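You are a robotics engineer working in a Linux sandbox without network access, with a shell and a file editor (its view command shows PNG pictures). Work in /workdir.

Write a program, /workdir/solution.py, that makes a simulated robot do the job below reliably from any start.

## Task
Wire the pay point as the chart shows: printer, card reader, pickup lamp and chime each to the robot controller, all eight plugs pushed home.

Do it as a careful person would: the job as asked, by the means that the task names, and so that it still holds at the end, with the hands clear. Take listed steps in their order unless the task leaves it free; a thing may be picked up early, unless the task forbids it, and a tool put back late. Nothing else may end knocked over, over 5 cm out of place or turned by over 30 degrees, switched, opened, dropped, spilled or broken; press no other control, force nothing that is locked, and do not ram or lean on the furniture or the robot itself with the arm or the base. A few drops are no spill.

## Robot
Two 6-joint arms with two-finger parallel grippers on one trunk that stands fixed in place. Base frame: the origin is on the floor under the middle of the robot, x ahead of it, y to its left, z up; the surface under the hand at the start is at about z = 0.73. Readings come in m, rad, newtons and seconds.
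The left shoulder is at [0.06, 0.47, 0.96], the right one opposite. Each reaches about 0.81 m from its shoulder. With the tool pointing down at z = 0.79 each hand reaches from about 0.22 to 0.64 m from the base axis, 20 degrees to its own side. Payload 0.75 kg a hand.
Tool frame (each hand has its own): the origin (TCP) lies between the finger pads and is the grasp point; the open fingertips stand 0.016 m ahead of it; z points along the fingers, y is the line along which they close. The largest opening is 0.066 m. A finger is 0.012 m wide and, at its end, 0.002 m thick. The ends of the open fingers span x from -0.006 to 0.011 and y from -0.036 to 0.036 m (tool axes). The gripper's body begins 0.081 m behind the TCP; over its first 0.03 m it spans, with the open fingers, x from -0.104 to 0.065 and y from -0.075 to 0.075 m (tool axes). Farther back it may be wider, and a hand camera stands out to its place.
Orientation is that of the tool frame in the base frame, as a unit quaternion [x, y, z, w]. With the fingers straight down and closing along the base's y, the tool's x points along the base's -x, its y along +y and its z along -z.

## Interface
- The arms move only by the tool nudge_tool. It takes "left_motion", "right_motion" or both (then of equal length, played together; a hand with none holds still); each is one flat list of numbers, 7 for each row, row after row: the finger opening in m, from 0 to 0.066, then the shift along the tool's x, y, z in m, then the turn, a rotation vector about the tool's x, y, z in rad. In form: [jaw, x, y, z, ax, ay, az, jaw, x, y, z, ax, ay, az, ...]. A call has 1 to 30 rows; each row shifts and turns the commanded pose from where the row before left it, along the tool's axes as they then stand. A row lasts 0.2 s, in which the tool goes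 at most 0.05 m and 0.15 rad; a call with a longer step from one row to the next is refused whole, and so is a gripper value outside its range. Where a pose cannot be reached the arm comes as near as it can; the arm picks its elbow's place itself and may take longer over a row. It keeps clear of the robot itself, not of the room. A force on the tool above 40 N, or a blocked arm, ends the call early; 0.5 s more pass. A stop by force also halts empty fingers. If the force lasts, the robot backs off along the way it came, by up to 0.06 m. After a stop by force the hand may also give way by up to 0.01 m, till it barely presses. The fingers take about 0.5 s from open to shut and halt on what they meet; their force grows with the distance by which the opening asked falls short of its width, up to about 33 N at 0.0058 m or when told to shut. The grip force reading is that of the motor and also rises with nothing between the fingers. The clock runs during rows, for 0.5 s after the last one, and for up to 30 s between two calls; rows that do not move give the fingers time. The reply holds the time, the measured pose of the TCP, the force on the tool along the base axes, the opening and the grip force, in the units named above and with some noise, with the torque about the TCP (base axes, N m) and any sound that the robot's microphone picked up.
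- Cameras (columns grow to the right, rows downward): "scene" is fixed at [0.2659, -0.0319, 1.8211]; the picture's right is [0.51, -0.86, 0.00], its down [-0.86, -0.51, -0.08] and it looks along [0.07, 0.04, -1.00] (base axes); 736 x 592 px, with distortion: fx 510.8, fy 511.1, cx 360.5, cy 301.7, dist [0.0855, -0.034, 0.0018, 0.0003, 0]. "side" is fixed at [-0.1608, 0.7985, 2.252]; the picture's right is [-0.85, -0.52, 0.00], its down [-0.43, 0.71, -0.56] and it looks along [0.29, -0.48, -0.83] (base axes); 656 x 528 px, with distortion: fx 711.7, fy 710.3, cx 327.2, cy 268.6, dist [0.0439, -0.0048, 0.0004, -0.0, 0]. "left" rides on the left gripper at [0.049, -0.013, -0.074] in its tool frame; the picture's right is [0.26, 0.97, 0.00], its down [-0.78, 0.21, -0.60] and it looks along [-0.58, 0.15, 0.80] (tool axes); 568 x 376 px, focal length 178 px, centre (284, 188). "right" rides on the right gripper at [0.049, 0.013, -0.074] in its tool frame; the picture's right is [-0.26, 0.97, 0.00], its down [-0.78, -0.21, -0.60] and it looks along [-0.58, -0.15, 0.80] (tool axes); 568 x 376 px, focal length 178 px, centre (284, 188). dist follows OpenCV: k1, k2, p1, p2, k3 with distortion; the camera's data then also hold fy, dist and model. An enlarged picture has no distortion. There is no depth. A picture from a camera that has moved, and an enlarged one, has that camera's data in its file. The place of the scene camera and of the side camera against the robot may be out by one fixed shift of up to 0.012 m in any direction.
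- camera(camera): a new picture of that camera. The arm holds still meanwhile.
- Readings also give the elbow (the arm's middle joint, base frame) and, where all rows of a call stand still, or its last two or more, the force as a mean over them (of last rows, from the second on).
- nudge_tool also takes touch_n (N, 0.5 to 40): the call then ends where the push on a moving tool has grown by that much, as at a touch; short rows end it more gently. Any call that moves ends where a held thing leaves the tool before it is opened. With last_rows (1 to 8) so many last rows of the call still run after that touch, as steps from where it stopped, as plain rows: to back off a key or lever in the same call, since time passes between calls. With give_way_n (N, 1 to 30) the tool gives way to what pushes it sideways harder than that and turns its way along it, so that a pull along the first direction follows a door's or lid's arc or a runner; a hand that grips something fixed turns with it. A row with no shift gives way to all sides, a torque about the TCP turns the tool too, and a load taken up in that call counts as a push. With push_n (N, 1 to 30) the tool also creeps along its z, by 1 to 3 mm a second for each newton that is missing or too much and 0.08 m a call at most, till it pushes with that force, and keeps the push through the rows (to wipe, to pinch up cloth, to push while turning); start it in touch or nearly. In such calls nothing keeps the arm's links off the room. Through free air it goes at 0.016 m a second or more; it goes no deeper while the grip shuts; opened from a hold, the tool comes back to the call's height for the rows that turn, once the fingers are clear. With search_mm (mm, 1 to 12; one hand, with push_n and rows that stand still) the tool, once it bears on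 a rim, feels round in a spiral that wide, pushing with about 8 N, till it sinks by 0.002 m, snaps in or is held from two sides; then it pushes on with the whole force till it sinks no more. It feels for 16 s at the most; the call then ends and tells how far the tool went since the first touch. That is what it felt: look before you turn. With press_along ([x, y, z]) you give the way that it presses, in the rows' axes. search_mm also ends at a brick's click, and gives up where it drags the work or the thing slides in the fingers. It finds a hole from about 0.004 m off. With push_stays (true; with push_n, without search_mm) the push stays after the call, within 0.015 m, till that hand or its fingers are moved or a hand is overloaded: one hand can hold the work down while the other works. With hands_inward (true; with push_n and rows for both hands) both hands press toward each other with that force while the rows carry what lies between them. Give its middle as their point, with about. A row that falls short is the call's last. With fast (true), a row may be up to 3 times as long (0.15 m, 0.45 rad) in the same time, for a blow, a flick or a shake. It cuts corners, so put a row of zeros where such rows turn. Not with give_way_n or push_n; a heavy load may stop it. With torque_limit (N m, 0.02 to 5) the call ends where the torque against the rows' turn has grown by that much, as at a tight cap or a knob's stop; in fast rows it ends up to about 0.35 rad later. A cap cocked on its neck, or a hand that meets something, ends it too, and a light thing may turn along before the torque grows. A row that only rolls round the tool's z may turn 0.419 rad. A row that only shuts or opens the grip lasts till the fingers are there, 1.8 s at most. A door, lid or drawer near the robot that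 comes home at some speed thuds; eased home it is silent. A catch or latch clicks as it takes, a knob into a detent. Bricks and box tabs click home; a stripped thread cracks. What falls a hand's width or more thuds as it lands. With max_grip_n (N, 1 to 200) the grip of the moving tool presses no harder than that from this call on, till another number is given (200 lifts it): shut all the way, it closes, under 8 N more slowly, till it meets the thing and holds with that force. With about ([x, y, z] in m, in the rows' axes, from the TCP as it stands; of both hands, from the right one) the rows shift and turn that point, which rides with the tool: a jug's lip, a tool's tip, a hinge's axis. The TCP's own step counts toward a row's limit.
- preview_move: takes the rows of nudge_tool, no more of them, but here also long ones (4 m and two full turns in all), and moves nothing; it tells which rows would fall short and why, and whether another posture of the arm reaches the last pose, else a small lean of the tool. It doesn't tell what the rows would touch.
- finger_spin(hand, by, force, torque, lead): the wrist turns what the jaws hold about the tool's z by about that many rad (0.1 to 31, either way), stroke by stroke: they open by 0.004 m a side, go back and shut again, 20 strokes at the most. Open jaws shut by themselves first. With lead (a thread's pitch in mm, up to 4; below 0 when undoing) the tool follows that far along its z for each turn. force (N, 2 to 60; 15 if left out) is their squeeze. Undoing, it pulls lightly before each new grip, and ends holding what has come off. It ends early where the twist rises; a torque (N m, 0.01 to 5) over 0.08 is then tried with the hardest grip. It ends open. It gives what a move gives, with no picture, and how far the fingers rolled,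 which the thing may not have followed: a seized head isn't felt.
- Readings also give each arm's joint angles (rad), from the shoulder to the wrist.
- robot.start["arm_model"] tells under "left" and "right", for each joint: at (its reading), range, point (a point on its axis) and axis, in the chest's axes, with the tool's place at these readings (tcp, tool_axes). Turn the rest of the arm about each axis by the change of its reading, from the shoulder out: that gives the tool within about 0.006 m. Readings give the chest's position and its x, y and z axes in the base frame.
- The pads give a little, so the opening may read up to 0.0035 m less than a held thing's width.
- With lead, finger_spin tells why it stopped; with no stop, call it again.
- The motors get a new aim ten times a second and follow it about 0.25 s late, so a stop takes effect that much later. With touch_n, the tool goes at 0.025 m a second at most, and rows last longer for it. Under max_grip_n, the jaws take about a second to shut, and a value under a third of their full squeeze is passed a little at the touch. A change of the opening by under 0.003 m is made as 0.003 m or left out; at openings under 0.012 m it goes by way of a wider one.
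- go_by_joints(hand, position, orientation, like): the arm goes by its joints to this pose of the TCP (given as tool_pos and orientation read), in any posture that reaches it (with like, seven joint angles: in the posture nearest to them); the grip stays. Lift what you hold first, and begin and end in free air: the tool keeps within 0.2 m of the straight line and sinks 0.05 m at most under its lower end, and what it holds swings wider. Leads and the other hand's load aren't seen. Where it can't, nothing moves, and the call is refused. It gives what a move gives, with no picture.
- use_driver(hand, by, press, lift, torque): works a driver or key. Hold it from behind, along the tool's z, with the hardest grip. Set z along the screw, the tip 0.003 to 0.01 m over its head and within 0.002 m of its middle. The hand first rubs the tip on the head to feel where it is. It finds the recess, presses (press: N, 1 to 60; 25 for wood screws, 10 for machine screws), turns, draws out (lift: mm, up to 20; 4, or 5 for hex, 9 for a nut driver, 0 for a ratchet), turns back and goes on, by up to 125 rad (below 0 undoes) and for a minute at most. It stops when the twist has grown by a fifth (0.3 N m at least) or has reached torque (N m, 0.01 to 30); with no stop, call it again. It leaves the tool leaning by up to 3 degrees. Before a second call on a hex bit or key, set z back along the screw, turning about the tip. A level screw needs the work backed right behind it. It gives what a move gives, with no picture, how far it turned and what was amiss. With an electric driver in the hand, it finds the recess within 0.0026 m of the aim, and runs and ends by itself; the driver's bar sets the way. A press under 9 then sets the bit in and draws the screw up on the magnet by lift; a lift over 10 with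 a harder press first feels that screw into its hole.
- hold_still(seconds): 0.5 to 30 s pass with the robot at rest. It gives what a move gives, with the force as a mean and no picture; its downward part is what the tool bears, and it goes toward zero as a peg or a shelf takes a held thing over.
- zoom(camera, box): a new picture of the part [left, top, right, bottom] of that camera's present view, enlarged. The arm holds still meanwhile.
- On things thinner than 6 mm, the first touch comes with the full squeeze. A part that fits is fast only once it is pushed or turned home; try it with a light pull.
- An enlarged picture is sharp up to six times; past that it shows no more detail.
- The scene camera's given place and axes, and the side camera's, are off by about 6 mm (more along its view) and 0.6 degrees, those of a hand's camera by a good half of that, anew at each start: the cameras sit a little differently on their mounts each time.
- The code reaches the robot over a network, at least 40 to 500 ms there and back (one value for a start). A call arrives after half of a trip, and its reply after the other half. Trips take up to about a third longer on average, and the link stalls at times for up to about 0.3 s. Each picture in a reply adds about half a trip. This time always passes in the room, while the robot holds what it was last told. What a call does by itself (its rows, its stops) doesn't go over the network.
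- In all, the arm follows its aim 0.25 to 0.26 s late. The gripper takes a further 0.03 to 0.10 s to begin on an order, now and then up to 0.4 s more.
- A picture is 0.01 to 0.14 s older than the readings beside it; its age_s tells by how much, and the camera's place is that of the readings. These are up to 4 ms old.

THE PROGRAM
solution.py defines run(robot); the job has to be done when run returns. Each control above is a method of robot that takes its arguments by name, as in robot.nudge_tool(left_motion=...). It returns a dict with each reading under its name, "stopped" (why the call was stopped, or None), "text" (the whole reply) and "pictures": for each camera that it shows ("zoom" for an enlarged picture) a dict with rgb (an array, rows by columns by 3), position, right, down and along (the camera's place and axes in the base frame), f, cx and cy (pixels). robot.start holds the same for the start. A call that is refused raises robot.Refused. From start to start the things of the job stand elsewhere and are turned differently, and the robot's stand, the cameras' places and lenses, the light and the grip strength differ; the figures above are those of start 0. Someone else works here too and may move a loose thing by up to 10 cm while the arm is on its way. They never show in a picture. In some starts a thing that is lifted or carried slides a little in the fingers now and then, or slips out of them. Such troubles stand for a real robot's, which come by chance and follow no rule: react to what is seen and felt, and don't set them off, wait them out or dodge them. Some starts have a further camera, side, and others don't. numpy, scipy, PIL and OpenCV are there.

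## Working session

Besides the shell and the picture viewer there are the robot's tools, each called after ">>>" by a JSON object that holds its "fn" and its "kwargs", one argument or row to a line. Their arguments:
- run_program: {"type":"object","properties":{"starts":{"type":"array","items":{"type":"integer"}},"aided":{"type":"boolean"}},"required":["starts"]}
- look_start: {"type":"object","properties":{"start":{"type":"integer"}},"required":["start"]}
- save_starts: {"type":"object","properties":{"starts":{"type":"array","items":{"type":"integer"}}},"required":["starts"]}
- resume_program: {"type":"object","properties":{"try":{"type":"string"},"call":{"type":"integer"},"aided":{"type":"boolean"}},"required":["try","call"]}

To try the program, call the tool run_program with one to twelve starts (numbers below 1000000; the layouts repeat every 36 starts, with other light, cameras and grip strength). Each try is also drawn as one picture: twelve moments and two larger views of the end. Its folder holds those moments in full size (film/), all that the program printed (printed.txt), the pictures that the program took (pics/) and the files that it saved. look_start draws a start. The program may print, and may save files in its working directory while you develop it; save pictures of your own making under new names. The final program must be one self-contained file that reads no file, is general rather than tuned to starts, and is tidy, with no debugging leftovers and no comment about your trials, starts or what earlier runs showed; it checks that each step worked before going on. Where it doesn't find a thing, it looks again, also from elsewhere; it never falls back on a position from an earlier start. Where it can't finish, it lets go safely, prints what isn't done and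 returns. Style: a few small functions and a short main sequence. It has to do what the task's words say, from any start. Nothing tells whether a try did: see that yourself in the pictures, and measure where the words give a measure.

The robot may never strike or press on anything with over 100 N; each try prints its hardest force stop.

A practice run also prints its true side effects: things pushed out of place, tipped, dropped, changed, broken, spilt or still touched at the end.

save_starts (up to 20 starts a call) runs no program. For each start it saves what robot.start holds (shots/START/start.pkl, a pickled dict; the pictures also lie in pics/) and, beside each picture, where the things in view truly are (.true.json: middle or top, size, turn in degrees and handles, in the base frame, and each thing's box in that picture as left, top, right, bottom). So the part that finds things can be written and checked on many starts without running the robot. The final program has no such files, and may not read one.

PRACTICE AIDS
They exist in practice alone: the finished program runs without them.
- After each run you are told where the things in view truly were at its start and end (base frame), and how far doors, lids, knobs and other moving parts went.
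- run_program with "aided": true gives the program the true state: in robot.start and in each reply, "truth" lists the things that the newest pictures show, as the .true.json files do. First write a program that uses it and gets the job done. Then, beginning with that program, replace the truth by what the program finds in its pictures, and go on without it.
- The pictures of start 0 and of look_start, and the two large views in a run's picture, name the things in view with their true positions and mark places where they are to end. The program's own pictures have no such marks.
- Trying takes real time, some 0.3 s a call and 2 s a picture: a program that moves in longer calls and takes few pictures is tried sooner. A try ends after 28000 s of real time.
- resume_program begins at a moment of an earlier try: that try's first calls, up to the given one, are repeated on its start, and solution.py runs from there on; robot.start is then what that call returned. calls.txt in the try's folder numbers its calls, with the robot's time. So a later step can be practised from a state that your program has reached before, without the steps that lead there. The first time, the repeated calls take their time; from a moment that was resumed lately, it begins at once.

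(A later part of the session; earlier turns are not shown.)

```bash
cd /workdir && ls && ls src && wc -l src/*.py && cat build.sh lg.sh
```

```text
B.npy
an6.py
an7.py
ba.py
build.sh
calfit.py
core.py
dims.py
dyn.py
exp1.py
fing.py
fing2.py
geo.py
jt.py
kin.py
ld.py
lg.sh
loc1.pkl
loc1.py
model0.py
mont.py
montr.py
pics
plugm.py
rect1.py
runs
setmodel.py
shots
solution.py
src
start0
stiff.py
stiff2.py
t1.py
t2.py
t3.py
t4.py
t5.py
t6.py
t7.py
tri.py
v
vis.py
a_geometry.py
b_lettering.py
c_plugs.py
d_arm.py
dev.py
dev2.py
e_handling.py
exp2.py
exp3.py
exp4.py
exp5.py
exp6.py
exp7.py
  103 src/a_geometry.py
  126 src/b_lettering.py
  147 src/c_plugs.py
  241 src/d_arm.py
   56 src/dev.py
   28 src/dev2.py
  119 src/e_handling.py
   17 src/exp2.py
   95 src/exp3.py
   39 src/exp4.py
  120 src/exp5.py
   43 src/exp6.py
   46 src/exp7.py
 1180 total
#!/bin/bash
cd /workdir/src; cat a_geometry.py b_lettering.py c_plugs.py d_arm.py $(ls e_*.py 2>/dev/null) > ../core.py; cat ../core.py dev.py dev2.py $1 > ../solution.py
#!/bin/bash
# lg.sh run start regex
sed -e "s/np.float64//g; s/array//g; s/'stops so far[^']*'//; s/'stopped in row[^']*'//; s/[(),']//g; s/  */ /g; s/\[ /[/g; s/ \]/]/g; s/\[\]//" runs/$(printf %03d $1)_start$2/log.txt | grep -E "${3:-.}" | cut -c1-${4:-200}
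```

```bash
cd /workdir && cat src/a_geometry.py src/b_lettering.py
```

```text
"""Wires the pay point: each lead joins one device to the robot controller.

All places are in the row's frame: its origin is on the table under the middle of the
controller's face, x runs into the faces, y to the left and z up.
"""
import cv2
import numpy as np
from numpy.linalg import inv, norm
from PIL import Image, ImageDraw, ImageFont
from scipy.optimize import least_squares
from scipy.spatial.transform import Rotation

MM = 0.001
X, Y, Z = np.eye(3)


class Trouble(Exception):
    """A step did not work."""


# ---------------------------------------------------------------- geometry

def frame(shift=(0, 0, 0), turn=(0, 0, 0)):
    pose = np.eye(4)
    pose[:3, :3], pose[:3, 3] = cv2.Rodrigues(np.array(turn, float))[0], shift
    return pose


def offset(six):
    return frame(six[:3], six[3:])


def step(a, b):
    """Shift and turn that lead from pose a to pose b, in a's axes."""
    rel = inv(a) @ b
    return np.r_[rel[:3, 3], Rotation.from_matrix(rel[:3, :3]).as_rotvec()]


def carry(pose, points):
    return np.asarray(points) @ pose[:3, :3].T + pose[:3, 3]


def estimate(errors, mean, cov, guess=None):
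    """Updates a Gaussian belief by errors that are given in standard deviations, some of them wild."""
    root = np.linalg.cholesky(cov)

    def residuals(u):
        e = errors(mean + root @ u)
        return np.r_[np.sign(e) * np.sqrt(4 * np.log1p(e * e / 4)), u]

    first = np.zeros(len(mean)) if guess is None else np.linalg.solve(root, guess - mean)
    fit = least_squares(residuals, first, xtol=1e-5, ftol=1e-4, max_nfev=40)
    return mean + root @ fit.x, root @ inv(fit.jac.T @ fit.jac) @ root.T


class View:
    """A picture with the pose of its camera."""

    def __init__(self, picture):
        self.rgb = picture["rgb"].astype(np.float32)
        self.grey = self.rgb.mean(2)
        axes = Rotation.from_matrix(np.transpose([picture[k] for k in ("right", "down", "along")]))
        self.pose = frame(picture["position"], axes.as_rotvec())
        self.lens = np.array([[picture["f"], 0, picture["cx"]], [0, picture["f"], picture["cy"]], [0, 0, 1.0]])
        self.hidden = []

    def project(self, points, pose=None):
        rays = carry(inv(self.pose if pose is None else pose), points) @ self.lens.T
        return rays[..., :2] / np.maximum(rays[..., 2:], 1e-6)

    def sees(self, points):
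        pixels = self.project(points)
        return ((pixels > 0) & (pixels < np.subtract(self.grey.shape[::-1], 1))).all(-1)

    def flatten(self, image, corner, across, down, size, border=cv2.BORDER_CONSTANT):
        """The image as it lies on a plane, with the given steps from pixel to pixel."""
        warp = self.lens @ self.pose[:3, :3].T @ np.c_[across, down, corner - self.pose[:3, 3]]
        return cv2.warpPerspective(image, warp, size, flags=cv2.INTER_LINEAR | cv2.WARP_INVERSE_MAP, borderMode=border)


def sample(image, pixels):
    pixels = pixels.astype(np.float32)
    return cv2.remap(image, pixels[..., 0], pixels[..., 1], cv2.INTER_LINEAR, borderMode=cv2.BORDER_REPLICATE)


def outline(view, corners, pose, count):
    """Points along the silhouette of a convex solid, and their outward directions in the picture."""
    pixels = view.project(carry(pose, corners))
    hull = cv2.convexHull(pixels.astype(np.float32), returnPoints=False)[:, 0]
    hull = np.r_[hull, hull[0]]
    sides = np.diff(pixels[hull], axis=0)
    run = np.r_[0, np.cumsum(norm(sides, axis=1))]
    at = (np.arange(count) + 0.5) / count * run[-1]
    along = sides[np.searchsorted(run, at) - 1]
    points = np.transpose([np.interp(at, run, c) for c in corners[hull].T])
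    return points, np.c_[along[:, 1], -along[:, 0]] / norm(along, axis=1)[:, None]


def strongest(scores, steps):
    """Along each line of scores, the place of the highest and its value (0 at a line's end)."""
    rows, top = np.arange(len(scores)), np.clip(scores.argmax(1), 1, len(steps) - 2)
    a, b, c = (scores[rows, top + i] for i in (-1, 0, 1))
    return steps[top] + np.clip(summit(a, b, c), -1, 1) * (steps[1] - steps[0]), b * ((b >= a) & (b >= c))


# ---------------------------------------------------------------- the devices' faces

# Text, its middle (y, z) and letter height in mm, and its ink: light (1) or dark (-1).
LABELS = [("TICKET PRINTER", 324.05, 15.65, 7.83, 1), ("NET", 323.7, 60.4, 7.82, 1),
          ("CARD READER", 191.3, 15.65, 5.76, -1), ("DATA", 191.2, 60.35, 7.85, -1),
          ("ROBOT CONTROLLER", 0, 15.7, 8.54, 1), ("NET", 78.45, 60.45, 7.82, 1), ("PAY", 26.1, 60.3, 7.82, 1),
          ("LAMP", -26.2, 60.45, 7.82, 1), ("SOUND", -78.1, 60.45, 7.54, 1),
          ("PICKUP LAMP", -191.2, 15.65, 6.22, 1), ("POWER", -191.3, 60.35, 7.13, 1),
          ("CHIME", -317.15, 15.65, 8.56, 1), ("IN", -317.15, 60.4, 7.85, 1)]
# Advance, left edge and right edge of the letters, and kerning, where a capital is 1409 high.
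TYPE = dict(A=(1479, 51, 1425), B=(1479, 137, 1386), C=(1479, 84, 1423), D=(1479, 137, 1393), E=(1366, 137, 1286),
            H=(1479, 137, 1341), I=(569, 137, 432), K=(1479, 137, 1460), L=(1251, 137, 1188), M=(1706, 137, 1569),
            N=(1479, 137, 1341), O=(1593, 84, 1507), P=(1366, 137, 1296), R=(1479, 137, 1437), S=(1366, 59, 1286),
            T=(1251, 23, 1229), U=(1479, 123, 1353), W=(1933, 2, 1931), Y=(1366, 35, 1333))
KERNING = dict(AT=-152, TA=-152, PA=-152, AY=-188)
# Place along the row, width and height (0 if round) in mm, and how light the rim and the inside look.
SOCKETS = {"printer NET": (323.8, 13.2, 9.6, 1, -0.6), "reader DATA": (191.2, 13.4, 5.8, 0, -1),
           "controller NET": (78.6, 13.2, 9.6, 1, 0), "controller PAY": (26.2, 13.6, 6.1, 1, 0),
           "controller LAMP": (-26.2, 7.1, 0, 1, 0), "controller SOUND": (-78.6, 5.1, 0, 1, 0),
           "lamp POWER": (-191.3, 7.1, 0, 1, 0), "chime IN": (-317.2, 5.1, 0, 1, -0.6)}
SOCKET_HEIGHT = 42


def set_type(text, middle, height):
    """Each letter of a label with its middle and width."""
    pen, spans = 0, []
    for i, letter in enumerate(text):
        advance, left, right = TYPE.get(letter, (569, 0, 0))
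        if right:
            spans.append((letter, pen + left, pen + right))
        pen += advance + KERNING.get(text[i:i + 2], 0)
    scale, centre = height / 1409, (spans[0][1] + spans[-1][2]) / 2
    return [(letter, middle - ((a + b) / 2 - centre) * scale, (b - a) * scale) for letter, a, b in spans]


def glyph(letter):
    sheet = Image.new("L", (400, 400))
    ImageDraw.Draw(sheet).text((60, 60), letter, 255, ImageFont.load_default(200), stroke_width=5, stroke_fill=255)
    return cv2.GaussianBlur(np.pad(np.asarray(sheet.crop(sheet.getbbox()), np.float32) / 255, 8), (0, 0), 1.5)


class Faces:
    """A drawing of the lettering and the sockets, by which a camera finds its place."""
    GRAIN, LEFT, TOP = 0.2, 400, 79

    def __init__(self):
        y, z = np.meshgrid(self.LEFT - np.arange(4000) * self.GRAIN, self.TOP - np.arange(400) * self.GRAIN)
        self.drawing, self.marks, self.words = np.zeros(y.shape, np.float32), [], []
        for text, middle, level, height, ink in LABELS:
            letters = set_type(text, middle, height)
            for letter, at, width in letters:
                self.draw(glyph(letter) * ink, at, level, width, height * (1.03 if letter in "COS" else 1))
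                self.marks.append((at, level, width + 1.6, height + 2.4))
            for part in np.array_split(np.array([l[1:] for l in letters]), max(1, round(len(letters) / 4))):
                left, right = part[0] @ [1, 0.5], part[-1] @ [1, -0.5]
                self.words.append(((left + right) / 2, level, left - right + 3, height + 5))
        for at, width, height, rim, inside in SOCKETS.values():
            dy, dz = abs(y - at), abs(z - SOCKET_HEIGHT)
            out = np.maximum(dy - width / 2, dz - height / 2) if height else np.hypot(dy, dz) - width / 2
            self.drawing += rim * np.clip((0.45 - abs(out)) / self.GRAIN, 0, 1)
            self.drawing += inside * np.clip((0.1 - 0.3 * rim - out) / self.GRAIN, 0, 1)
            self.marks.append((at, SOCKET_HEIGHT, width + 3, (height or width) + 3))

    def draw(self, shape, y, z, width, height):
        size = np.array(shape.shape[::-1])
        scale = np.array([width, height]) / self.GRAIN / (size - 16)
        corner = np.array([self.LEFT - y, self.TOP - z]) / self.GRAIN - scale * (size - 1) / 2
        self.drawing += cv2.warpAffine(shape, np.c_[np.diag(scale), corner], self.drawing.shape[::-1])

    def likeness(self, view, mark, reach, grain):
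        """How like a mark the picture is at each shift within reach (mm) of its expected place."""
        y, z, width, height = mark
        centre = np.array([0, y, z]) * MM
        half, room = (np.array([width, height]) / 2 / grain).astype(int), (np.array(reach) / grain).astype(int) + 1
        detail = norm(view.project(centre + [Y * MM, Z * MM]) - view.project(centre), axis=1)
        blur = np.clip(np.hypot(0.7 / (detail + 1e-6), grain / 2), 0, 2) / self.GRAIN
        size = (2 * half * grain / self.GRAIN).astype(int) + 25
        patch = cv2.getRectSubPix(self.drawing, size, ((self.LEFT - y) / self.GRAIN, (self.TOP - z) / self.GRAIN))
        patch, scale = cv2.GaussianBlur(patch, (0, 0), blur[0], sigmaY=blur[1]), grain / self.GRAIN
        patch = cv2.warpAffine(patch, np.c_[np.eye(2) * scale, (size - 1) / 2 - scale * half], 2 * half + 1,
                               flags=cv2.INTER_LINEAR | cv2.WARP_INVERSE_MAP)
        seen = view.flatten(view.grey, centre + np.r_[0, half + room] * grain * MM, -Y * grain * MM, -Z * grain * MM,
                            2 * (half + room) + 1)
        grit = np.random.default_rng(0).normal(0, 1.5, seen.shape).astype(np.float32)
        return cv2.matchTemplate(seen + grit * (grain > 0.5), patch, cv2.TM_CCOEFF_NORMED)

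    def search(self, view, reach):
        """The best common shift of all words: its score, and the words that agree with their pixels."""
        words = [w for w in self.words if abs(w[0] * MM - view.pose[1, 3]) < 0.45]
        maps = [self.likeness(view, word, reach, 0.8) for word in words]
        votes = sum(cv2.dilate(np.maximum(m - 0.5, 0) ** 2, np.ones((13, 13))) for m in maps)
        _, score, _, best = cv2.minMaxLoc(cv2.blur(votes, (7, 7)))
        corner, found = np.maximum(np.array(best) - 10, 0), []
        for (y, z, _, _), like in zip(words, maps):
            _, value, _, at = cv2.minMaxLoc(like[corner[1]:corner[1] + 21, corner[0]:corner[0] + 21])
            shift = (corner + at - np.array(like.shape[::-1]) // 2) * 0.8
            if value > 0.6:
                found.append([0, y * MM, z * MM, *view.project(np.r_[0, [y, z] - shift] * MM)])
        return score, np.array(found)

    def match(self, view, reach):
        """The letters and sockets that show near their expected places, with their pixels."""
        grain, found, covered = max(0.2, reach / 8), [], shade(view, view.hidden)
        for y, z, width, height in self.marks:
            corners = np.array([[0, y + a * width, z + b * height] for a in (-.45, .45) for b in (-.45, .45)]) * MM
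            if view.sees(corners).all() and not sample(covered, view.project(corners)[None]).any():
                value, shift = peak(self.likeness(view, (y, z, width, height), (reach, reach), grain))
                if value > 0.7:
                    found.append([0, y * MM, z * MM, *view.project(np.r_[0, [y, z] - shift * grain] * MM)])
        return np.array(found)


def summit(a, b, c):
    """Where a parabola through three even samples tops out, from the middle one."""
    return 0.5 * (a - c) / np.minimum(a - 2 * b + c, -1e-9)


def peak(like):
    """A map's highest value and its place from the map's middle."""
    _, value, _, (i, j) = cv2.minMaxLoc(like)
    if not (0 < i < like.shape[1] - 1 and 0 < j < like.shape[0] - 1):
        return 0, np.zeros(2)
    place = [i + summit(*like[j, i - 1:i + 2]), j + summit(*like[j - 1:j + 2, i])]
    return value, place - np.array(like.shape[::-1]) // 2
```

```bash
cd /workdir && cat src/c_plugs.py
```

```text
# ---------------------------------------------------------------- the plugs

# Left and right side, depth and height of what stands on the table (mm).
DEVICES = [(382, 266, 90, 92), (230, 152, 76, 72), (110, -110, 72, 80), (-154, -228, 72, 129), (-269, -365, 72, 78)]


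def solid(back, front, width, height, radius):
    """Points on a bar along x with rounded edges (mm); without height it is round."""
    turns = (np.arange(32) + 0.5) * np.pi / 16
    circle = np.c_[np.cos(turns), np.sin(turns)]
    core = np.sign(circle) * (np.array([width, height]) / 2 - radius) if height else circle * (width / 2 - radius)
    return MM * np.concatenate([np.c_[np.full(32, end + way * radius * (np.sin(a) - 1)), core + circle * radius * np.cos(a)]
                                for end, way in ((back, -1), (front, 1)) for a in np.linspace(0, np.pi / 2, 4)])


class Lead:
    """A lead and its plugs. A plug's frame is on its axis where body and metal tip meet; x points forward."""

    def __init__(self, colour, body, tip, sockets):
        self.colour, self.sockets = colour, sockets
        self.length, self.width, self.height = 0.03, body[0] * MM, (body[1] or body[0]) * MM
        self.reach = tip[0] * MM
        self.body = solid(-30, 0, *body, 2) if body[1] else np.r_[solid(-30, -1, *body, 1), solid(-1, 0, *body, 0.05)]
        self.tip = solid(-1, tip[0] - 1, *tip[1:], 0.2)
        self.boot = np.r_[solid(-30, -29, 9, 0, 0.1), solid(-42, -30, 6, 0, 0.1)]

    def likeness(self, rgb, table):
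        """From 0 to 1, how much each pixel has the lead's colour, given the table's."""
        tones = np.log(rgb + 10) - np.log(table + 10)
        r, g, b = np.moveaxis(tones, -1, 0)
        if self.colour == "white":
            hue = np.minimum((b - (r + g) / 2) / 0.08, 3 - np.ptp(tones, axis=-1) / 0.2)
            return np.clip(np.minimum(hue, (g + 0.7) / 0.25), 0, 1).astype(np.float32)
        hue = dict(red=(r - np.maximum(g, b) - 0.25) / 0.6, green=(g - (r + b) / 2 - np.maximum(b - g, 0) * 2) / 0.5,
                   blue=(b - np.maximum(r, g) - 0.15) / 0.5)[self.colour]
        return np.clip(hue, 0, 1).astype(np.float32)

    def parts(self, inside, outside):
        """From 0 to 1, how much two samples of colour and likeness look like the two sides of a plug's outline."""
        change = inside - outside
        if self.colour == "white":
            return inside[..., 3] * np.clip(np.maximum(2 * change[..., 3], change[..., 2] / 15), 0, 1)
        return np.clip(2 * change[..., 3], 0, 1)


LEADS = [Lead("blue", (15, 14), (13, 11.7, 8), ("printer NET", "controller NET")),
         Lead("white", (17, 12), (9, 12, 4.5), ("reader DATA", "controller PAY")),
         Lead("green", (12, 0), (14, 3.5, 0), ("chime IN", "controller SOUND")),
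         Lead("red", (13, 0), (9.5, 5.5, 0), ("lamp POWER", "controller LAMP"))]


def shade(view, solids):
    """The pixels that these convex solids cover."""
    mask = np.zeros(view.grey.shape, np.uint8)
    for points in solids:
        cv2.fillConvexPoly(mask, cv2.convexHull(np.clip(view.project(points), -9999, 9999).round().astype(np.int32)), 1)
    return mask


def device_solids():
    return [np.array([[x, y, z] for x in (0, depth) for y in (left, right) for z in (0, height)]) * MM
            for left, right, depth, height in DEVICES]


class Plan:
    """A lead's colour as seen from above, one pixel to the millimetre."""
    CORNER, SIZE = np.array([0.13, 0.7]), (1400, 520)

    def __init__(self, view, lead, table):
        like = lead.likeness(cv2.GaussianBlur(view.rgb, (0, 0), 0.7), table) * (1 - shade(view, device_solids()))
        self.map = view.flatten(like, np.r_[self.CORNER, lead.height / 2], -Y * MM, -X * MM, self.SIZE)

    def at(self, points):
        return sample(self.map, ((self.CORNER - points[..., :2]) / MM)[..., ::-1])

    def place(self, pixel):
        return self.CORNER - np.asarray(pixel)[..., ::-1] * MM


def find_plugs(view, lead, table):
    """The poses of a lead's plugs that lie on the table in this picture, the clearest first."""
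    plan = Plan(view, lead, table)
    disc = cv2.getStructuringElement(cv2.MORPH_ELLIPSE, (9, 9))
    _, _, stats, middles = cv2.connectedComponentsWithStats(cv2.morphologyEx(np.uint8(plan.map > 0.5), cv2.MORPH_OPEN, disc))
    half, side = lead.length / 2, lead.width / 2 + 0.008
    probes = np.array([(x, y, 1) for x in np.linspace(-half, half, 5) * 0.9 for y in (-0.003, 0.003)]
                      + [(-half - x, 0, 1.5) for x in (0.006, 0.01, 0.014, 0.018)]
                      + [(half + x, 0, -1) for x in (0.016, 0.02, 0.024)]
                      + [(x, y, -0.7) for x in (-half, 0, half) for y in (-side, side)])
    found = []
    for area, middle in zip(stats[1:, cv2.CC_STAT_AREA], middles[1:]):
        if 0.5 < area * MM * MM / (lead.length * lead.width) < 3.5:
            poses = [frame([*plan.place(middle), lead.height / 2], Z * a) for a in np.radians(np.arange(0, 360, 4))]
            scores = plan.at(np.array([carry(pose, probes * [1, 1, 0]) for pose in poses])) @ probes[:, 2] / 16
            best = np.convolve(np.tile(scores, 3), np.ones(5), "same")[90:180].argmax()
            pose, quality = fit_plug(view, lead, table, poses[best] @ frame(X * half), LYING)
            found.append((scores[best], quality, pose))
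    return sorted(found, key=lambda plug: -plug[0])


LYING = np.array([0.004, 0.004, 0.0007, 0.02, 0.02, 0.15])
HELD = np.array([0.003, 0.0005, 0.003, 0.01, 0.1, 0.01])


def fit_plug(view, lead, table, pose, spread):
    """Draws a plug's pose to its outline in a picture; also gives the share of the outline that fits."""
    pixel = norm(pose[:3, 3] - view.pose[:3, 3]) / view.lens[0, 0]
    smooth = cv2.GaussianBlur(view.rgb, (0, 0), 0.8)
    layers, dice = np.dstack([smooth, lead.likeness(smooth, table)]), np.random.default_rng(0)

    def contrast(pixels, normals, gap):
        inside, outside = (sample(layers, pixels + normals * way * gap) for way in (-1, 1))
        return norm((inside - outside)[..., :3], axis=-1), lead.parts(inside, outside)

    def rim(now):
        points, normals = outline(view, lead.body, now, 120)
        covered = shade(view, [carry(now, lead.boot), *view.hidden[:1]])
        shown = (sample(covered, view.project(carry(now, points))[None] + normals * 2)[0] == 0) & view.sees(carry(now, points))
        return points[shown], normals[shown]

    six = np.zeros(6)
    for width, gap in ((1.2, 1.2), (0.4, 0.7)):
        points, normals = rim(pose @ offset(six))
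        if len(points) < 30:
            return pose, 0
        trials = six + dice.normal(size=(4000, 6)) * spread * width * (np.arange(4000) > 0)[:, None]
        moved = np.einsum("nij,mj->nmi", Rotation.from_rotvec(trials[:, 3:]).as_matrix(), points) + trials[:, None, :3]
        edge, parts = contrast(view.project(carry(pose, moved)), normals, max(1.5, gap * MM / pixel))
        six = trials[((np.minimum(edge / 20, 1) * parts).mean(1) - 0.005 * ((trials / spread) ** 2).sum(1)).argmax()]
    for reach in np.maximum(np.array([1.5, 1, 0.6]) * MM / pixel, 2.5):
        points, normals = rim(pose @ offset(six))
        if len(points) < 30:
            return pose, 0
        pixels, steps = view.project(carry(pose @ offset(six), points)), np.linspace(-reach, reach, 33)
        lines = pixels[:, None] + normals[:, None] * steps[:, None]
        scores = contrast(lines, normals[:, None], 1)[0] * contrast(lines, normals[:, None], max(1.5, 0.4 * MM / pixel))[1]
        along, strength = strongest(scores, steps)
        good, pixels = strength > 4, pixels + normals * along[:, None]

        def errors(trial):
            return ((view.project(carry(pose @ offset(trial), points)) - pixels) * normals).sum(1)[good] * 3 / reach

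        six = estimate(errors, np.zeros(6), np.diag(spread ** 2), six)[0]
    view.dbg = pixels, good
    return pose @ offset(six), (abs(errors(six)) < 1.5).sum() / len(points)
```

```bash
cd /workdir && cat src/d_arm.py
```

```text
# ---------------------------------------------------------------- the arms

ROW_GUESS = np.array([0.55, -0.04, 0.73])
# What an arm learns about itself, with the spread it starts from.
JOINT, ROW, MOUNT, SLACK = slice(0, 6), slice(6, 12), slice(12, 18), slice(18, 24)
SPREAD = np.r_[[0.05] * 6, 0.04, 0.08, 0.01, 0.002, 0.002, 0.03, [0.005] * 3, [0.006] * 3, [0.0008] * 3, [0.003] * 3]
# How far a joint's command can turn back before friction lets the joint follow (rad).
PLAY = np.array([0.02, 0.03, 0.025, 0.02, 0.02, 0.02])
STIFFNESS = np.array([90, 230, 220, 50, 115, 40])
OPEN = 0.066


def hand_pose(place, heading, tilt):
    """The tool with its fingers leaning by tilt from straight down toward heading."""
    return frame(place, Z * heading) @ frame(turn=Y * (np.pi - tilt))


def finger(side, jaw, length=14):
    """The wedge at a finger's end, in the tool's frame."""
    corners = np.array([corner for d in (0, length) for corner in (
        [7.5 + 0.18 * d, 0.09 * d, 16 - d], [7.5 + 0.19 * d, 1.6 + 0.47 * d, 16 - d], [-2.55 - 0.34 * d, 0.09 * d, 16 - d])])
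    return (corners * MM + Y * jaw / 2) * [1, side, 1]


def fit_fingers(view, mount):
    """The shift of the camera on the hand that puts the open fingers where they show, or None."""
    def edges(shift):
        view.pose = frame(shift) @ mount
        points, normals = map(np.concatenate, zip(*(outline(view, finger(side, OPEN), np.eye(4), 80) for side in (-1, 1))))
        return points[points[:, 2] > 0.003], normals[points[:, 2] > 0.003]

    light = np.minimum(cv2.GaussianBlur(view.grey, (0, 0), 1), np.median(view.grey[:100]))
    soft, (points, normals) = cv2.GaussianBlur(light, (0, 0), 3), edges(np.zeros(3))
    shifts = np.mgrid[-16:17, -16:17, -16:17].reshape(3, -1).T[::2] * MM
    pixels = view.project(points - shifts[:, None])
    shift = shifts[(sample(soft, pixels + 4 * normals) - sample(soft, pixels - 4 * normals)).sum(1).argmax()]
    for reach in (10, 6, 3):
        points, normals = edges(shift)
        pixels, steps = view.project(points), np.arange(-reach, reach + 0.1, 0.5)
        along, strength = strongest(np.gradient(sample(light, pixels[:, None] + normals[:, None] * steps[:, None]), axis=1), steps)
        good, pixels = (strength > 4) & view.sees(points), pixels + normals * along[:, None]

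        def errors(trial):
            return ((view.project(points, frame(trial) @ mount) - pixels) * normals).sum(1)[good] * 6 / reach

        shift = estimate(errors, shift, np.eye(3) * 0.005 ** 2)[0]
    view.dbg = (abs(errors(shift)) < 2).mean(), good.sum(), len(points)
    return shift if (abs(errors(shift)) < 2).sum() > 0.6 * len(points) else None


class Arm:
    """One arm with its camera. It moves in the row's frame and learns how its readings err."""
    USED = [0, 1, 3, 4, 5, 6]

    def __init__(self, robot, side, faces):
        self.robot, self.side, self.faces, self.sign = robot, side, faces, 1 if side == "left" else -1
        start, model = robot.start, robot.start["arm_model"][side]
        chest = frame(start["chest position"], Rotation.from_matrix(np.transpose(start["chest axes"])).as_rotvec())
        self.zero, self.limits = np.array(model["at"])[self.USED], np.array(model["range"])[self.USED]
        self.points = carry(chest, np.array(model["point"])[self.USED])
        self.axes = np.array(model["axis"])[self.USED] @ chest[:3, :3].T
        self.axes /= norm(self.axes, axis=1)[:, None]
        self.rest = chest @ frame(model["tcp"], Rotation.from_matrix(np.transpose(model["tool_axes"])).as_rotvec())
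        self.belief, self.cov = np.zeros(len(SPREAD)), np.diag(SPREAD ** 2)
        self.jaw, self.snapped = OPEN, False
        self.read(start)
        self.mount = inv(self.chain(self.q)[0]) @ View(start["pictures"][side]).pose
        self.located_at = self.q

    def chain(self, q):
        """The tool's pose in the base frame as the motors have it, and its Jacobian."""
        pose, axes, points = np.eye(4), np.empty((6, 3)), np.empty((6, 3))
        for i, (axis, point, angle) in enumerate(zip(self.axes, self.points, q - self.zero)):
            axes[i], points[i] = pose[:3, :3] @ axis, carry(pose, point)
            joint = frame(turn=axis * angle)
            joint[:3, 3] = point - joint[:3, :3] @ point
            pose = pose @ joint
        pose = pose @ self.rest
        return pose, np.r_[np.cross(axes, pose[:3, 3] - points).T, axes.T]

    def unchain(self, pose, q):
        """The joint angles near q that give this pose in the base frame, or None."""
        for _ in range(40):
            now, jacobian = self.chain(q)
            error = (step(now, pose).reshape(2, 3) @ now[:3, :3].T).ravel()
            if abs(error).max() < 1e-5:
                return q
            change = np.linalg.solve(jacobian.T @ jacobian + 1e-6 * np.eye(6), jacobian.T @ error)
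            q = q + change * min(1, 0.3 / abs(change).max())
        return None

    def tool(self, q=None, belief=None):
        """Where the tool truly is."""
        q, belief = self.q if q is None else q, self.belief if belief is None else belief
        return inv(frame(ROW_GUESS) @ offset(belief[ROW])) @ self.chain(q + belief[JOINT])[0] @ offset(belief[SLACK])

    def eye(self, q=None, belief=None):
        belief = self.belief if belief is None else belief
        return self.tool(q, belief) @ offset(belief[MOUNT]) @ self.mount

    def joints(self, pose):
        """The joint angles, with the wrist bent the usual way, that truly put the tool at pose, or None."""
        target = frame(ROW_GUESS) @ offset(self.belief[ROW]) @ pose @ inv(offset(self.belief[SLACK]))
        q = self.unchain(target, np.array([0.7, 0.4, 1.8, 0, 0.9, 0.7]))
        if q is None:
            return None
        if q[4] < 0:
            q = q + [0, 0, 0, np.pi, -2 * q[4], np.pi]
        q = (q - self.belief[JOINT] + np.pi) % (2 * np.pi) - np.pi
        return q if ((q > self.limits[:, 0] + 0.06) & (q < self.limits[:, 1] - 0.06)).all() else None

    def read(self, reply):
        def reading(name):
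            return np.array(reply[f"{self.side}_{name}"])

        q = reading("joint angles")[self.USED]
        pose, jacobian = self.chain(q)
        miss = step(pose, frame(reading("tool_pos"), Rotation.from_quat(reading("orientation")).as_rotvec()))
        weights = np.r_[[1 / 0.0001] * 3, [1 / 0.001] * 3]
        rows = np.r_[jacobian * weights[:, None], np.eye(6) / 0.0008]
        self.q = q + np.linalg.lstsq(rows, np.r_[(miss.reshape(2, 3) @ pose[:3, :3].T).ravel() * weights, [0] * 6], rcond=None)[0]
        self.width, self.wrench, self.reply = float(reading("width")), np.r_[reading("ft_force"), reading("torque")], reply

    def play(self, path, **options):
        """Shifts the command as the tool would move through these joint angles; False if it was stopped."""
        poses = [self.chain(q)[0] for q in [self.q, *path]]
        rows = [[self.jaw, *step(a, b)] for a, b in zip(poses, poses[1:])]
        for first in range(0, len(rows), 30):
            motion = {f"{self.side}_motion": np.ravel(rows[first:first + 30]).tolist()}
            self.read(self.robot.nudge_tool(**motion, **options))
            self.snapped |= "snap" in self.reply["text"]
            if self.reply["stopped"]:
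                return False
        return True

    def glide(self, goal, stride=0.035, rest=1):
        """Takes the tool along a straight line toward these joint angles. Friction may leave it short."""
        start, end = self.chain(self.q)[0][:3, 3], self.chain(goal)[0][:3, 3]
        turn = abs(goal - self.q)
        path = []
        count = int(max(norm(end - start), (turn.sum() + turn[3:].max()) / 7.5, turn.sum() / 3.8 * (stride > 0.02)) / stride) + 1
        for share in np.arange(1, count + 1) / count:
            q = self.q + (goal - self.q) * share
            for _ in range(3):
                pose, jacobian = self.chain(q)
                arm, miss = jacobian[:3, :3], start + (end - start) * share - pose[:3, 3]
                q[:3] += np.linalg.solve(arm.T @ arm + 1e-3 * np.eye(3), arm.T @ miss)
            path.append(q)
        if not self.play(path + path[-1:] * rest):
            raise Trouble(f"the {self.side} hand was stopped: {self.reply['stopped']}")

    def angles(self, pose):
        q = self.joints(pose)
        if q is None:
            raise Trouble(f"the {self.side} hand cannot reach {pose[:3, 3].round(2)}")
        return q

    def go(self, pose, stride=0.035):
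        goal = self.angles(pose)
        for _ in range(3):
            self.glide(goal, stride)
            if norm((self.tool() - pose)[:3, 3]) < 0.008:
                break

    def senses(self, pose, way):
        """The sense in which each joint turns as the tool comes to pose along way."""
        return np.where(self.angles(pose) > self.angles(frame(-0.01 * way) @ pose), 1, -1)

    def near(self, pose, short, stride=0.02):
        """Moves to pose but for this share of each joint's play, so that no joint will have to turn back."""
        self.glide(self.angles(pose) - short * PLAY, stride)

    def press(self, pose, force, point):
        """Bends the soft joints so that the tool, once at pose, pushes with just this force through point."""
        axes = offset(self.belief[ROW])[:3, :3]
        wrench = np.r_[axes @ force, axes @ np.cross(point - self.tool()[:3, 3], force)]
        torques = self.chain(self.q + self.belief[JOINT])[1].T @ wrench + self.chain(self.q)[1].T @ self.wrench
        self.glide(self.angles(pose) + torques / STIFFNESS, 0.004, 3)

    def grip(self, jaw, **options):
        self.jaw = jaw
        self.play([self.q] * 3, **options)

    def look(self, point, times):
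        """A picture round a point, enlarged so many times."""
        whole = View(self.robot.start["pictures"][self.side])
        size = np.array(whole.grey.shape[::-1])
        half = size / times / 2
        middle = np.clip(whole.project(point, self.eye()), half, size - half)
        box = np.r_[middle - half, middle + half].round().astype(int).tolist()
        view = View(self.robot.zoom(camera=self.side, box=box)["pictures"]["zoom"])
        q = self.unchain(view.pose @ inv(self.mount), self.q)
        view.q = self.q if q is None else q
        view.pose = self.eye(view.q)
        view.hidden = [carry(self.tool(view.q), finger(side, self.width + 0.001, 60)) for side in (-self.sign, self.sign)]
        return view

    def find_fingers(self):
        """Learns how the camera sits on the hand from the outline of the open fingers."""
        self.grip(OPEN)
        view = self.look(carry(self.tool(), Z * 0.012), 2.3)
        self.mount = inv(self.chain(self.q)[0]) @ self.chain(view.q)[0] @ self.mount
        self.table = np.median(view.rgb[:len(view.rgb) // 3].reshape(-1, 3), 0)
        shift = fit_fingers(view, self.mount)
        if shift is not None:
            self.belief[MOUNT][:3] = shift
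            self.cov[MOUNT, MOUNT] = np.diag(np.r_[[0.0002] * 3, [0.006] * 3] ** 2)
        return shift is not None

    def locate(self, view):
        """Corrects the belief by the lettering in a picture; False if too little of it shows."""
        keep = np.ones(len(SPREAD))
        keep[SLACK] = np.exp(-norm(view.q - self.located_at) / 0.5)
        mean, cov = self.belief * keep, self.cov * np.outer(keep, keep) + np.diag(SPREAD ** 2 * (1.01 - keep ** 2) * (np.arange(24) >= 18))

        def fit(found, noise, guess):
            result = estimate(lambda b: (view.project(found[:, :3], self.eye(view.q, b)) - found[:, 3:]).ravel() / noise, mean, cov, guess)
            view.pose = self.eye(view.q, result[0])
            return result

        lost = self.cov[ROW, ROW][1, 1] > 0.04 ** 2
        afar = norm(view.q - self.located_at) > 0.3
        best, known = (0, []), self.eye(view.q, mean)
        middle = np.array([0, known[1, 3], 0.04])
        for scale, roll in [(s, r) for s in (0.85, 1, 1.18) for r in (-0.07, 0, 0.07)] if lost else [(1, 0)] * int(afar):
            view.pose = frame(middle, X * roll) @ frame((known[:3, 3] - middle) * scale - known[:3, 3]) @ known
            best = max(best, self.faces.search(view, (150, 60) if lost else (20, 20)), key=lambda result: result[0])
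        view.pose, belief = known, mean
        if len(best[1]) >= 2:
            belief = fit(best[1], 6, mean)[0]
        for reach in (3, 1.2, 0.8):
            found = self.faces.match(view, reach)
            if len(found) < (15 if lost else 3 if afar else 1):
                view.pose = self.eye(view.q)
                return False
            belief, spread = fit(found, 0.5, belief)
        self.belief, self.cov, self.located_at = belief, spread, view.q
        view.found = found
        return True
```

```bash
cd /workdir && cat src/e_handling.py src/dev.py src/dev2.py src/exp7.py
```

```text
# ---------------------------------------------------------------- taking a plug and pushing it home

# The corner of a finger that comes nearest the table, and how far behind a plug's shoulder it belongs.
LOW, GRASP = np.array([7.5, 0, 16]) * MM, 0.019


def heading(pose):
    return np.arctan2(pose[1, 0], pose[0, 0])


def home(socket):
    """The pose of a plug that is home in this socket."""
    return frame(np.array([0, SOCKETS[socket][0], SOCKET_HEIGHT]) * MM)


def astride(lead, plug, tilt, above=0.0):
    """The tool with its fingers either side of a plug, or so far above that."""
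    pose = hand_pose((0, 0, 0), heading(plug), tilt)
    pose[:3, 3] = carry(plug, -X * GRASP) + Z * (above + 0.0007 - lead.height / 2) - carry(pose, LOW)
    return pose


def sight(arm, lead, plug, spread):
    """Looks closely at a plug that is not in the hand."""
    arm.locate(arm.look([0, plug[1, 3], 0.03], 2))
    return fit_plug(arm.look(carry(plug, -X * 0.012), 3.5), lead, arm.table, plug, spread)


def take(arm, lead, plug, tilt, spread):
    """Grips a plug; gives its pose in the hand."""
    arm.jaw = lead.width + 0.018
    arm.go(frame(-X * 0.02) @ astride(lead, plug, tilt, 0.1))
    sense = arm.senses(astride(lead, plug, tilt), -Z)
    for above, short in ((0.05, 0.6), (0.02, 0.2)):
        arm.near(astride(lead, plug, tilt, above), short * sense)
        plug, quality = sight(arm, lead, plug, spread)
        if quality < 0.5:
            raise Trouble(f"the {lead.colour} plug is not where it was seen")
    arm.near(astride(lead, plug, tilt, 0.009), 0)
    for _ in range(3):
        arm.near(astride(lead, plug, tilt), 0)
        if (arm.tool() - astride(lead, plug, tilt))[2, 3] < 0.001:
            break
    arm.grip(0)
    held = inv(arm.tool()) @ plug
    held[:3, :3], held[1, 3] = hand_pose((0, 0, 0), 0, tilt)[:3, :3].T, 0
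    return held


def in_hand(arm, lead, held):
    """Looks how the plug sits in the fingers now, and where the hand is."""
    if abs(arm.width + 0.0013 - lead.width) > 0.0022:
        raise Trouble(f"the fingers do not hold the {lead.colour} plug alone")
    view = arm.look(carry(arm.tool() @ held, [-0.004, 0, 0.002]), 3.6)
    tool = arm.tool(view.q)
    fits = [fit_plug(view, lead, arm.table, tool @ held, HELD * times) for times in (1, 2.5)]
    plug, quality = fits[int(fits[1][1] > fits[0][1] + 0.1)]
    if quality < 0.55:
        raise Trouble(f"the {lead.colour} plug does not show well in the fingers")
    view.hidden += [carry(plug, lead.body), carry(plug, lead.tip)]
    arm.locate(view)
    return inv(tool) @ plug


class Insertion:
    """A held plug on its way into a socket. Depths are those of its tip behind the device's face."""

    def __init__(self, arm, lead, held, socket):
        self.arm, self.lead, self.held, self.home = arm, lead, held, home(socket)

    def at(self, depth):
        return frame(X * (depth - self.lead.reach)) @ self.home @ inv(self.held)

    def tip(self):
        return carry(self.arm.tool() @ self.held, X * self.lead.reach) - self.home[:3, 3]

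    def look(self):
        self.held = in_hand(self.arm, self.lead, self.held)

    def line_up(self):
        """Comes down over any cables to just before the socket."""
        arm = self.arm
        arm.go(frame(Z * 0.04) @ self.at(-0.055), 0.025)
        arm.locate(arm.look(self.home[:3, 3], 2))
        self.look()
        sense = arm.senses(self.at(0), X)
        arm.near(frame(Z * 0.005) @ self.at(-0.028), sense)
        arm.near(self.at(-0.02), 0.4 * sense)
        arm.near(self.at(-0.014), 0.2 * sense, 0.012)
        self.look()
        for depth in (-0.006, -0.002):
            arm.near(self.at(depth), 0, 0.012)

    def enter(self):
        """Puts the tip into the socket, feeling for it if the tip lands on the rim."""
        self.arm.near(self.at(0.0035), 0, 0.012)
        if self.tip()[0] < 0.0012:
            self.arm.play([self.arm.q] * 3, push_n=8, search_mm=3, press_along=self.held[:3, 0].tolist())
            self.look()
        return self.tip()[0] > 0.0012

    def lean(self, depth, force):
        self.arm.press(self.at(depth), X * force, self.home[:3, 3])

    def push_home(self):
        """Pushes straight along the plug, harder as it resists, till it snaps in."""
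        force = 4
        while not self.arm.snapped and force < 27 and self.tip()[0] < self.lead.reach + 0.003:
            depth = self.tip()[0]
            self.lean(depth + 0.001, force)
            force += 3 * (self.tip()[0] < depth + 0.0007)
        return self.arm.snapped

    def release(self):
        self.lean(self.tip()[0], 0)
        self.arm.grip(self.lead.width + 0.014)
        self.arm.glide(self.arm.angles(frame([-0.012, 0, 0.04]) @ self.arm.tool()), 0.02)


import pickle, time
np.set_printoptions(precision=2, suppress=True, linewidth=200)
LOG = []
TEXT = []
say = print
def print(*a):
    TEXT.append(" ".join(str(x) for x in a))


class Spy:
    def __init__(s, robot):
        s.robot, s.start, s.Refused, s.n, s.truth = robot, robot.start, robot.Refused, 0, robot.start.get("truth")

    def __getattr__(s, name):
        def call(**k):
            r = getattr(s.robot, name)(**k)
            s.n += 1
            if r.get("truth"): s.truth = r["truth"]
            LOG.append(dict(n=s.n, call=name, args=k, reply={a: b for a, b in r.items() if a != "pictures"}))
            if r.get("stopped"): print("   STOP", s.n, r["stopped"])
            return r
        return call


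def note(**k):
    LOG.append(k)


_look = Arm.look
def look(self, point, times, tag=""):
    v = _look(self, point, times)
    note(view=self.robot.n, tag=tag, side=self.side, rgb=v.rgb.astype(np.uint8), lens=v.lens, q=v.q, pose=v.pose, tool=self.tool(v.q), belief=self.belief.copy(), cov=self.cov.copy(), mount=self.mount, width=self.width, hidden=v.hidden, truth=self.robot.truth)
    v.note = LOG[-1]
    return v
Arm.look = look
_locate = Arm.locate
def locate(self, v):
    before = v.pose; t = time.time()
    ok = _locate(self, v)
    d = step(self.tool(v.q), before @ inv(offset(self.belief[MOUNT]) @ self.mount))
    print("   locate", self.side, self.robot.n, ok and (len(v.found), round(float(np.median(norm(v.project(v.found[:, :3]) - v.found[:, 3:], axis=1))), 2)), d[:3] * 1000, np.degrees(d[3:]), "%.1fs" % (time.time() - t))
    v.note.update(pose=v.pose, tool=self.tool(v.q), belief=self.belief.copy(), ok=ok, found=ok and v.found)
    return ok
Arm.locate = locate


def run(robot):
    import traceback
    try:
        main(Spy(robot))
    except Exception:
        say(traceback.format_exc()[-600:]); print(traceback.format_exc())
    pickle.dump(LOG, open("log.pkl", "wb"))
    open("log.txt", "w").write("\n".join(TEXT) + "\n")
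def wrap(obj, name, after):
    f = getattr(obj, name) if obj else globals()[name]
    def g(*a, **k):
        r = f(*a, **k); after(r, *a, **k); return r
    if obj: setattr(obj, name, g)
    else: globals()[name] = g

def heard(a):
    return " ".join(l[:60] for l in a.reply["text"].split("\n") if l.startswith(("heard", "the ")))

def state(i, tag):
    a = i.arm
    print("  %s n%d tip" % (tag, a.robot.n), i.tip() * 1000, "rot", step(i.home, a.tool() @ i.held)[3:].round(3) * 1000, "F", a.wrench[:3], "w %.1f" % (a.width * 1000), heard(a))

def _fit(r, view, lead, table, pose, spread):
    n = getattr(view, "note", None)
    if n is not None:
        n.setdefault("fits", []).append((lead.colour, pose, spread, r[0], r[1])); n["table"] = table
        if view.lens[0, 0] > 500: print("   fit", n.get("view"), lead.colour, "%.2f" % r[1], (step(pose, r[0]) * 1000).round(1))
wrap(None, "fit_plug", _fit)
wrap(None, "take", lambda r, a, lead, plug, tilt, spread: print("  took n%d" % a.robot.n, "low %.1f" % (carry(a.tool(), LOW)[2] * 1000), "held", r[:3, 3] * 1000, "w", a.width, "grip", a.reply[a.side + "_grip_force"]))
wrap(Insertion, "line_up", lambda r, i: state(i, "lined"))
wrap(Insertion, "enter", lambda r, i: state(i, "entered %s" % r))
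wrap(Insertion, "lean", lambda r, i, d, f: state(i, "lean %d" % f))
_look2 = Insertion.look
def look2(i):
    state(i, "look"); _look2(i)
Insertion.look = look2


def one(a, lead, socket, tilt):
    y = SOCKETS[socket][0] * MM
    a.jaw = OPEN
    a.go(hand_pose([-0.26, 0.22 * a.sign, 0.29], 0, np.radians(20)))
    found = [p for p in find_plugs(a.look([-0.13, 0.22 * a.sign, 0], 1.5, "survey"), lead, a.table) if p[0] > 0.6 and p[2][0, 3] < 0.0 and p[2][0, 0] > -0.3]
    plug = min(found, key=lambda p: abs(p[2][1, 3] - y))[2]
    held = take(a, lead, plug, tilt, LYING)
    a.go(frame([-0.02, 0, 0.01]) @ a.tool(), stride=0.02)
    a.go(frame([-0.02, 0, 0.07]) @ a.tool(), stride=0.02)
    i = Insertion(a, lead, held, socket); a.snapped = False
    i.look()
    for k in range(3):
        i.line_up()
        if i.enter(): break
        i.lean(-0.004, 0)
    else:
        a.go(astride(lead, frame([-0.12, y, 0.008]), tilt)); a.grip(0.03); a.go(frame(Z * 0.06) @ a.tool()); return
    ok = i.push_home()
    i.release()
    p, q = sight(a, lead, frame(-0.002 * X) @ i.home, np.array([.003, .0005, .001, .02, .06, .03]))
    a.robot.camera(camera="scene")
    print("  RESULT", ok, step(i.home, p) * 1000, [(t["centre"], t["yaw"], t["tilt"]) for t in a.robot.truth if t["name"] == lead.colour + " plug" and t["centre"][2] > 0.75])


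def main(robot):
    faces = Faces()
    arms = [Arm(robot, s, faces) for s in ("left", "right")]
    for a, sg in zip(arms, (1, -1)):
        a.go(hand_pose([-0.22, 0.25 * sg, 0.16], 0, 0))
        print(a.side, "fingers", a.find_fingers(), a.belief[MOUNT] * 1000, a.q)
        for p, t in (([-0.17, 0.25, 0.17], 35), ([-0.14, 0.1, 0.12], 40)):
            a.go(hand_pose(np.array(p) * [1, sg, 1], 0, np.radians(t)))
            a.locate(a.look([0, p[1] * sg, 0.035], 2, "row"))
        a.go(hand_pose([-0.26, 0.35 * sg, 0.29], 0, np.radians(20)))
    for a, leads in zip(arms, (LEADS[:2], LEADS[2:])):
      for k, j in ((0, 0), (1, 0), (1, 1), (0, 1)):
        lead = leads[k]; s = lead.sockets[j]
        try:
            print("=====", lead.colour, s)
            one(a, lead, s, np.radians((22, 30)[j]))
        except (Trouble, ValueError) as e:
            print("FAILED", repr(e))
            a.grip(0.03); a.go(frame([-0.02, 0, 0.05]) @ a.tool())
      a.go(hand_pose([-0.26, 0.35 * a.sign, 0.29], 0, np.radians(20)))
```

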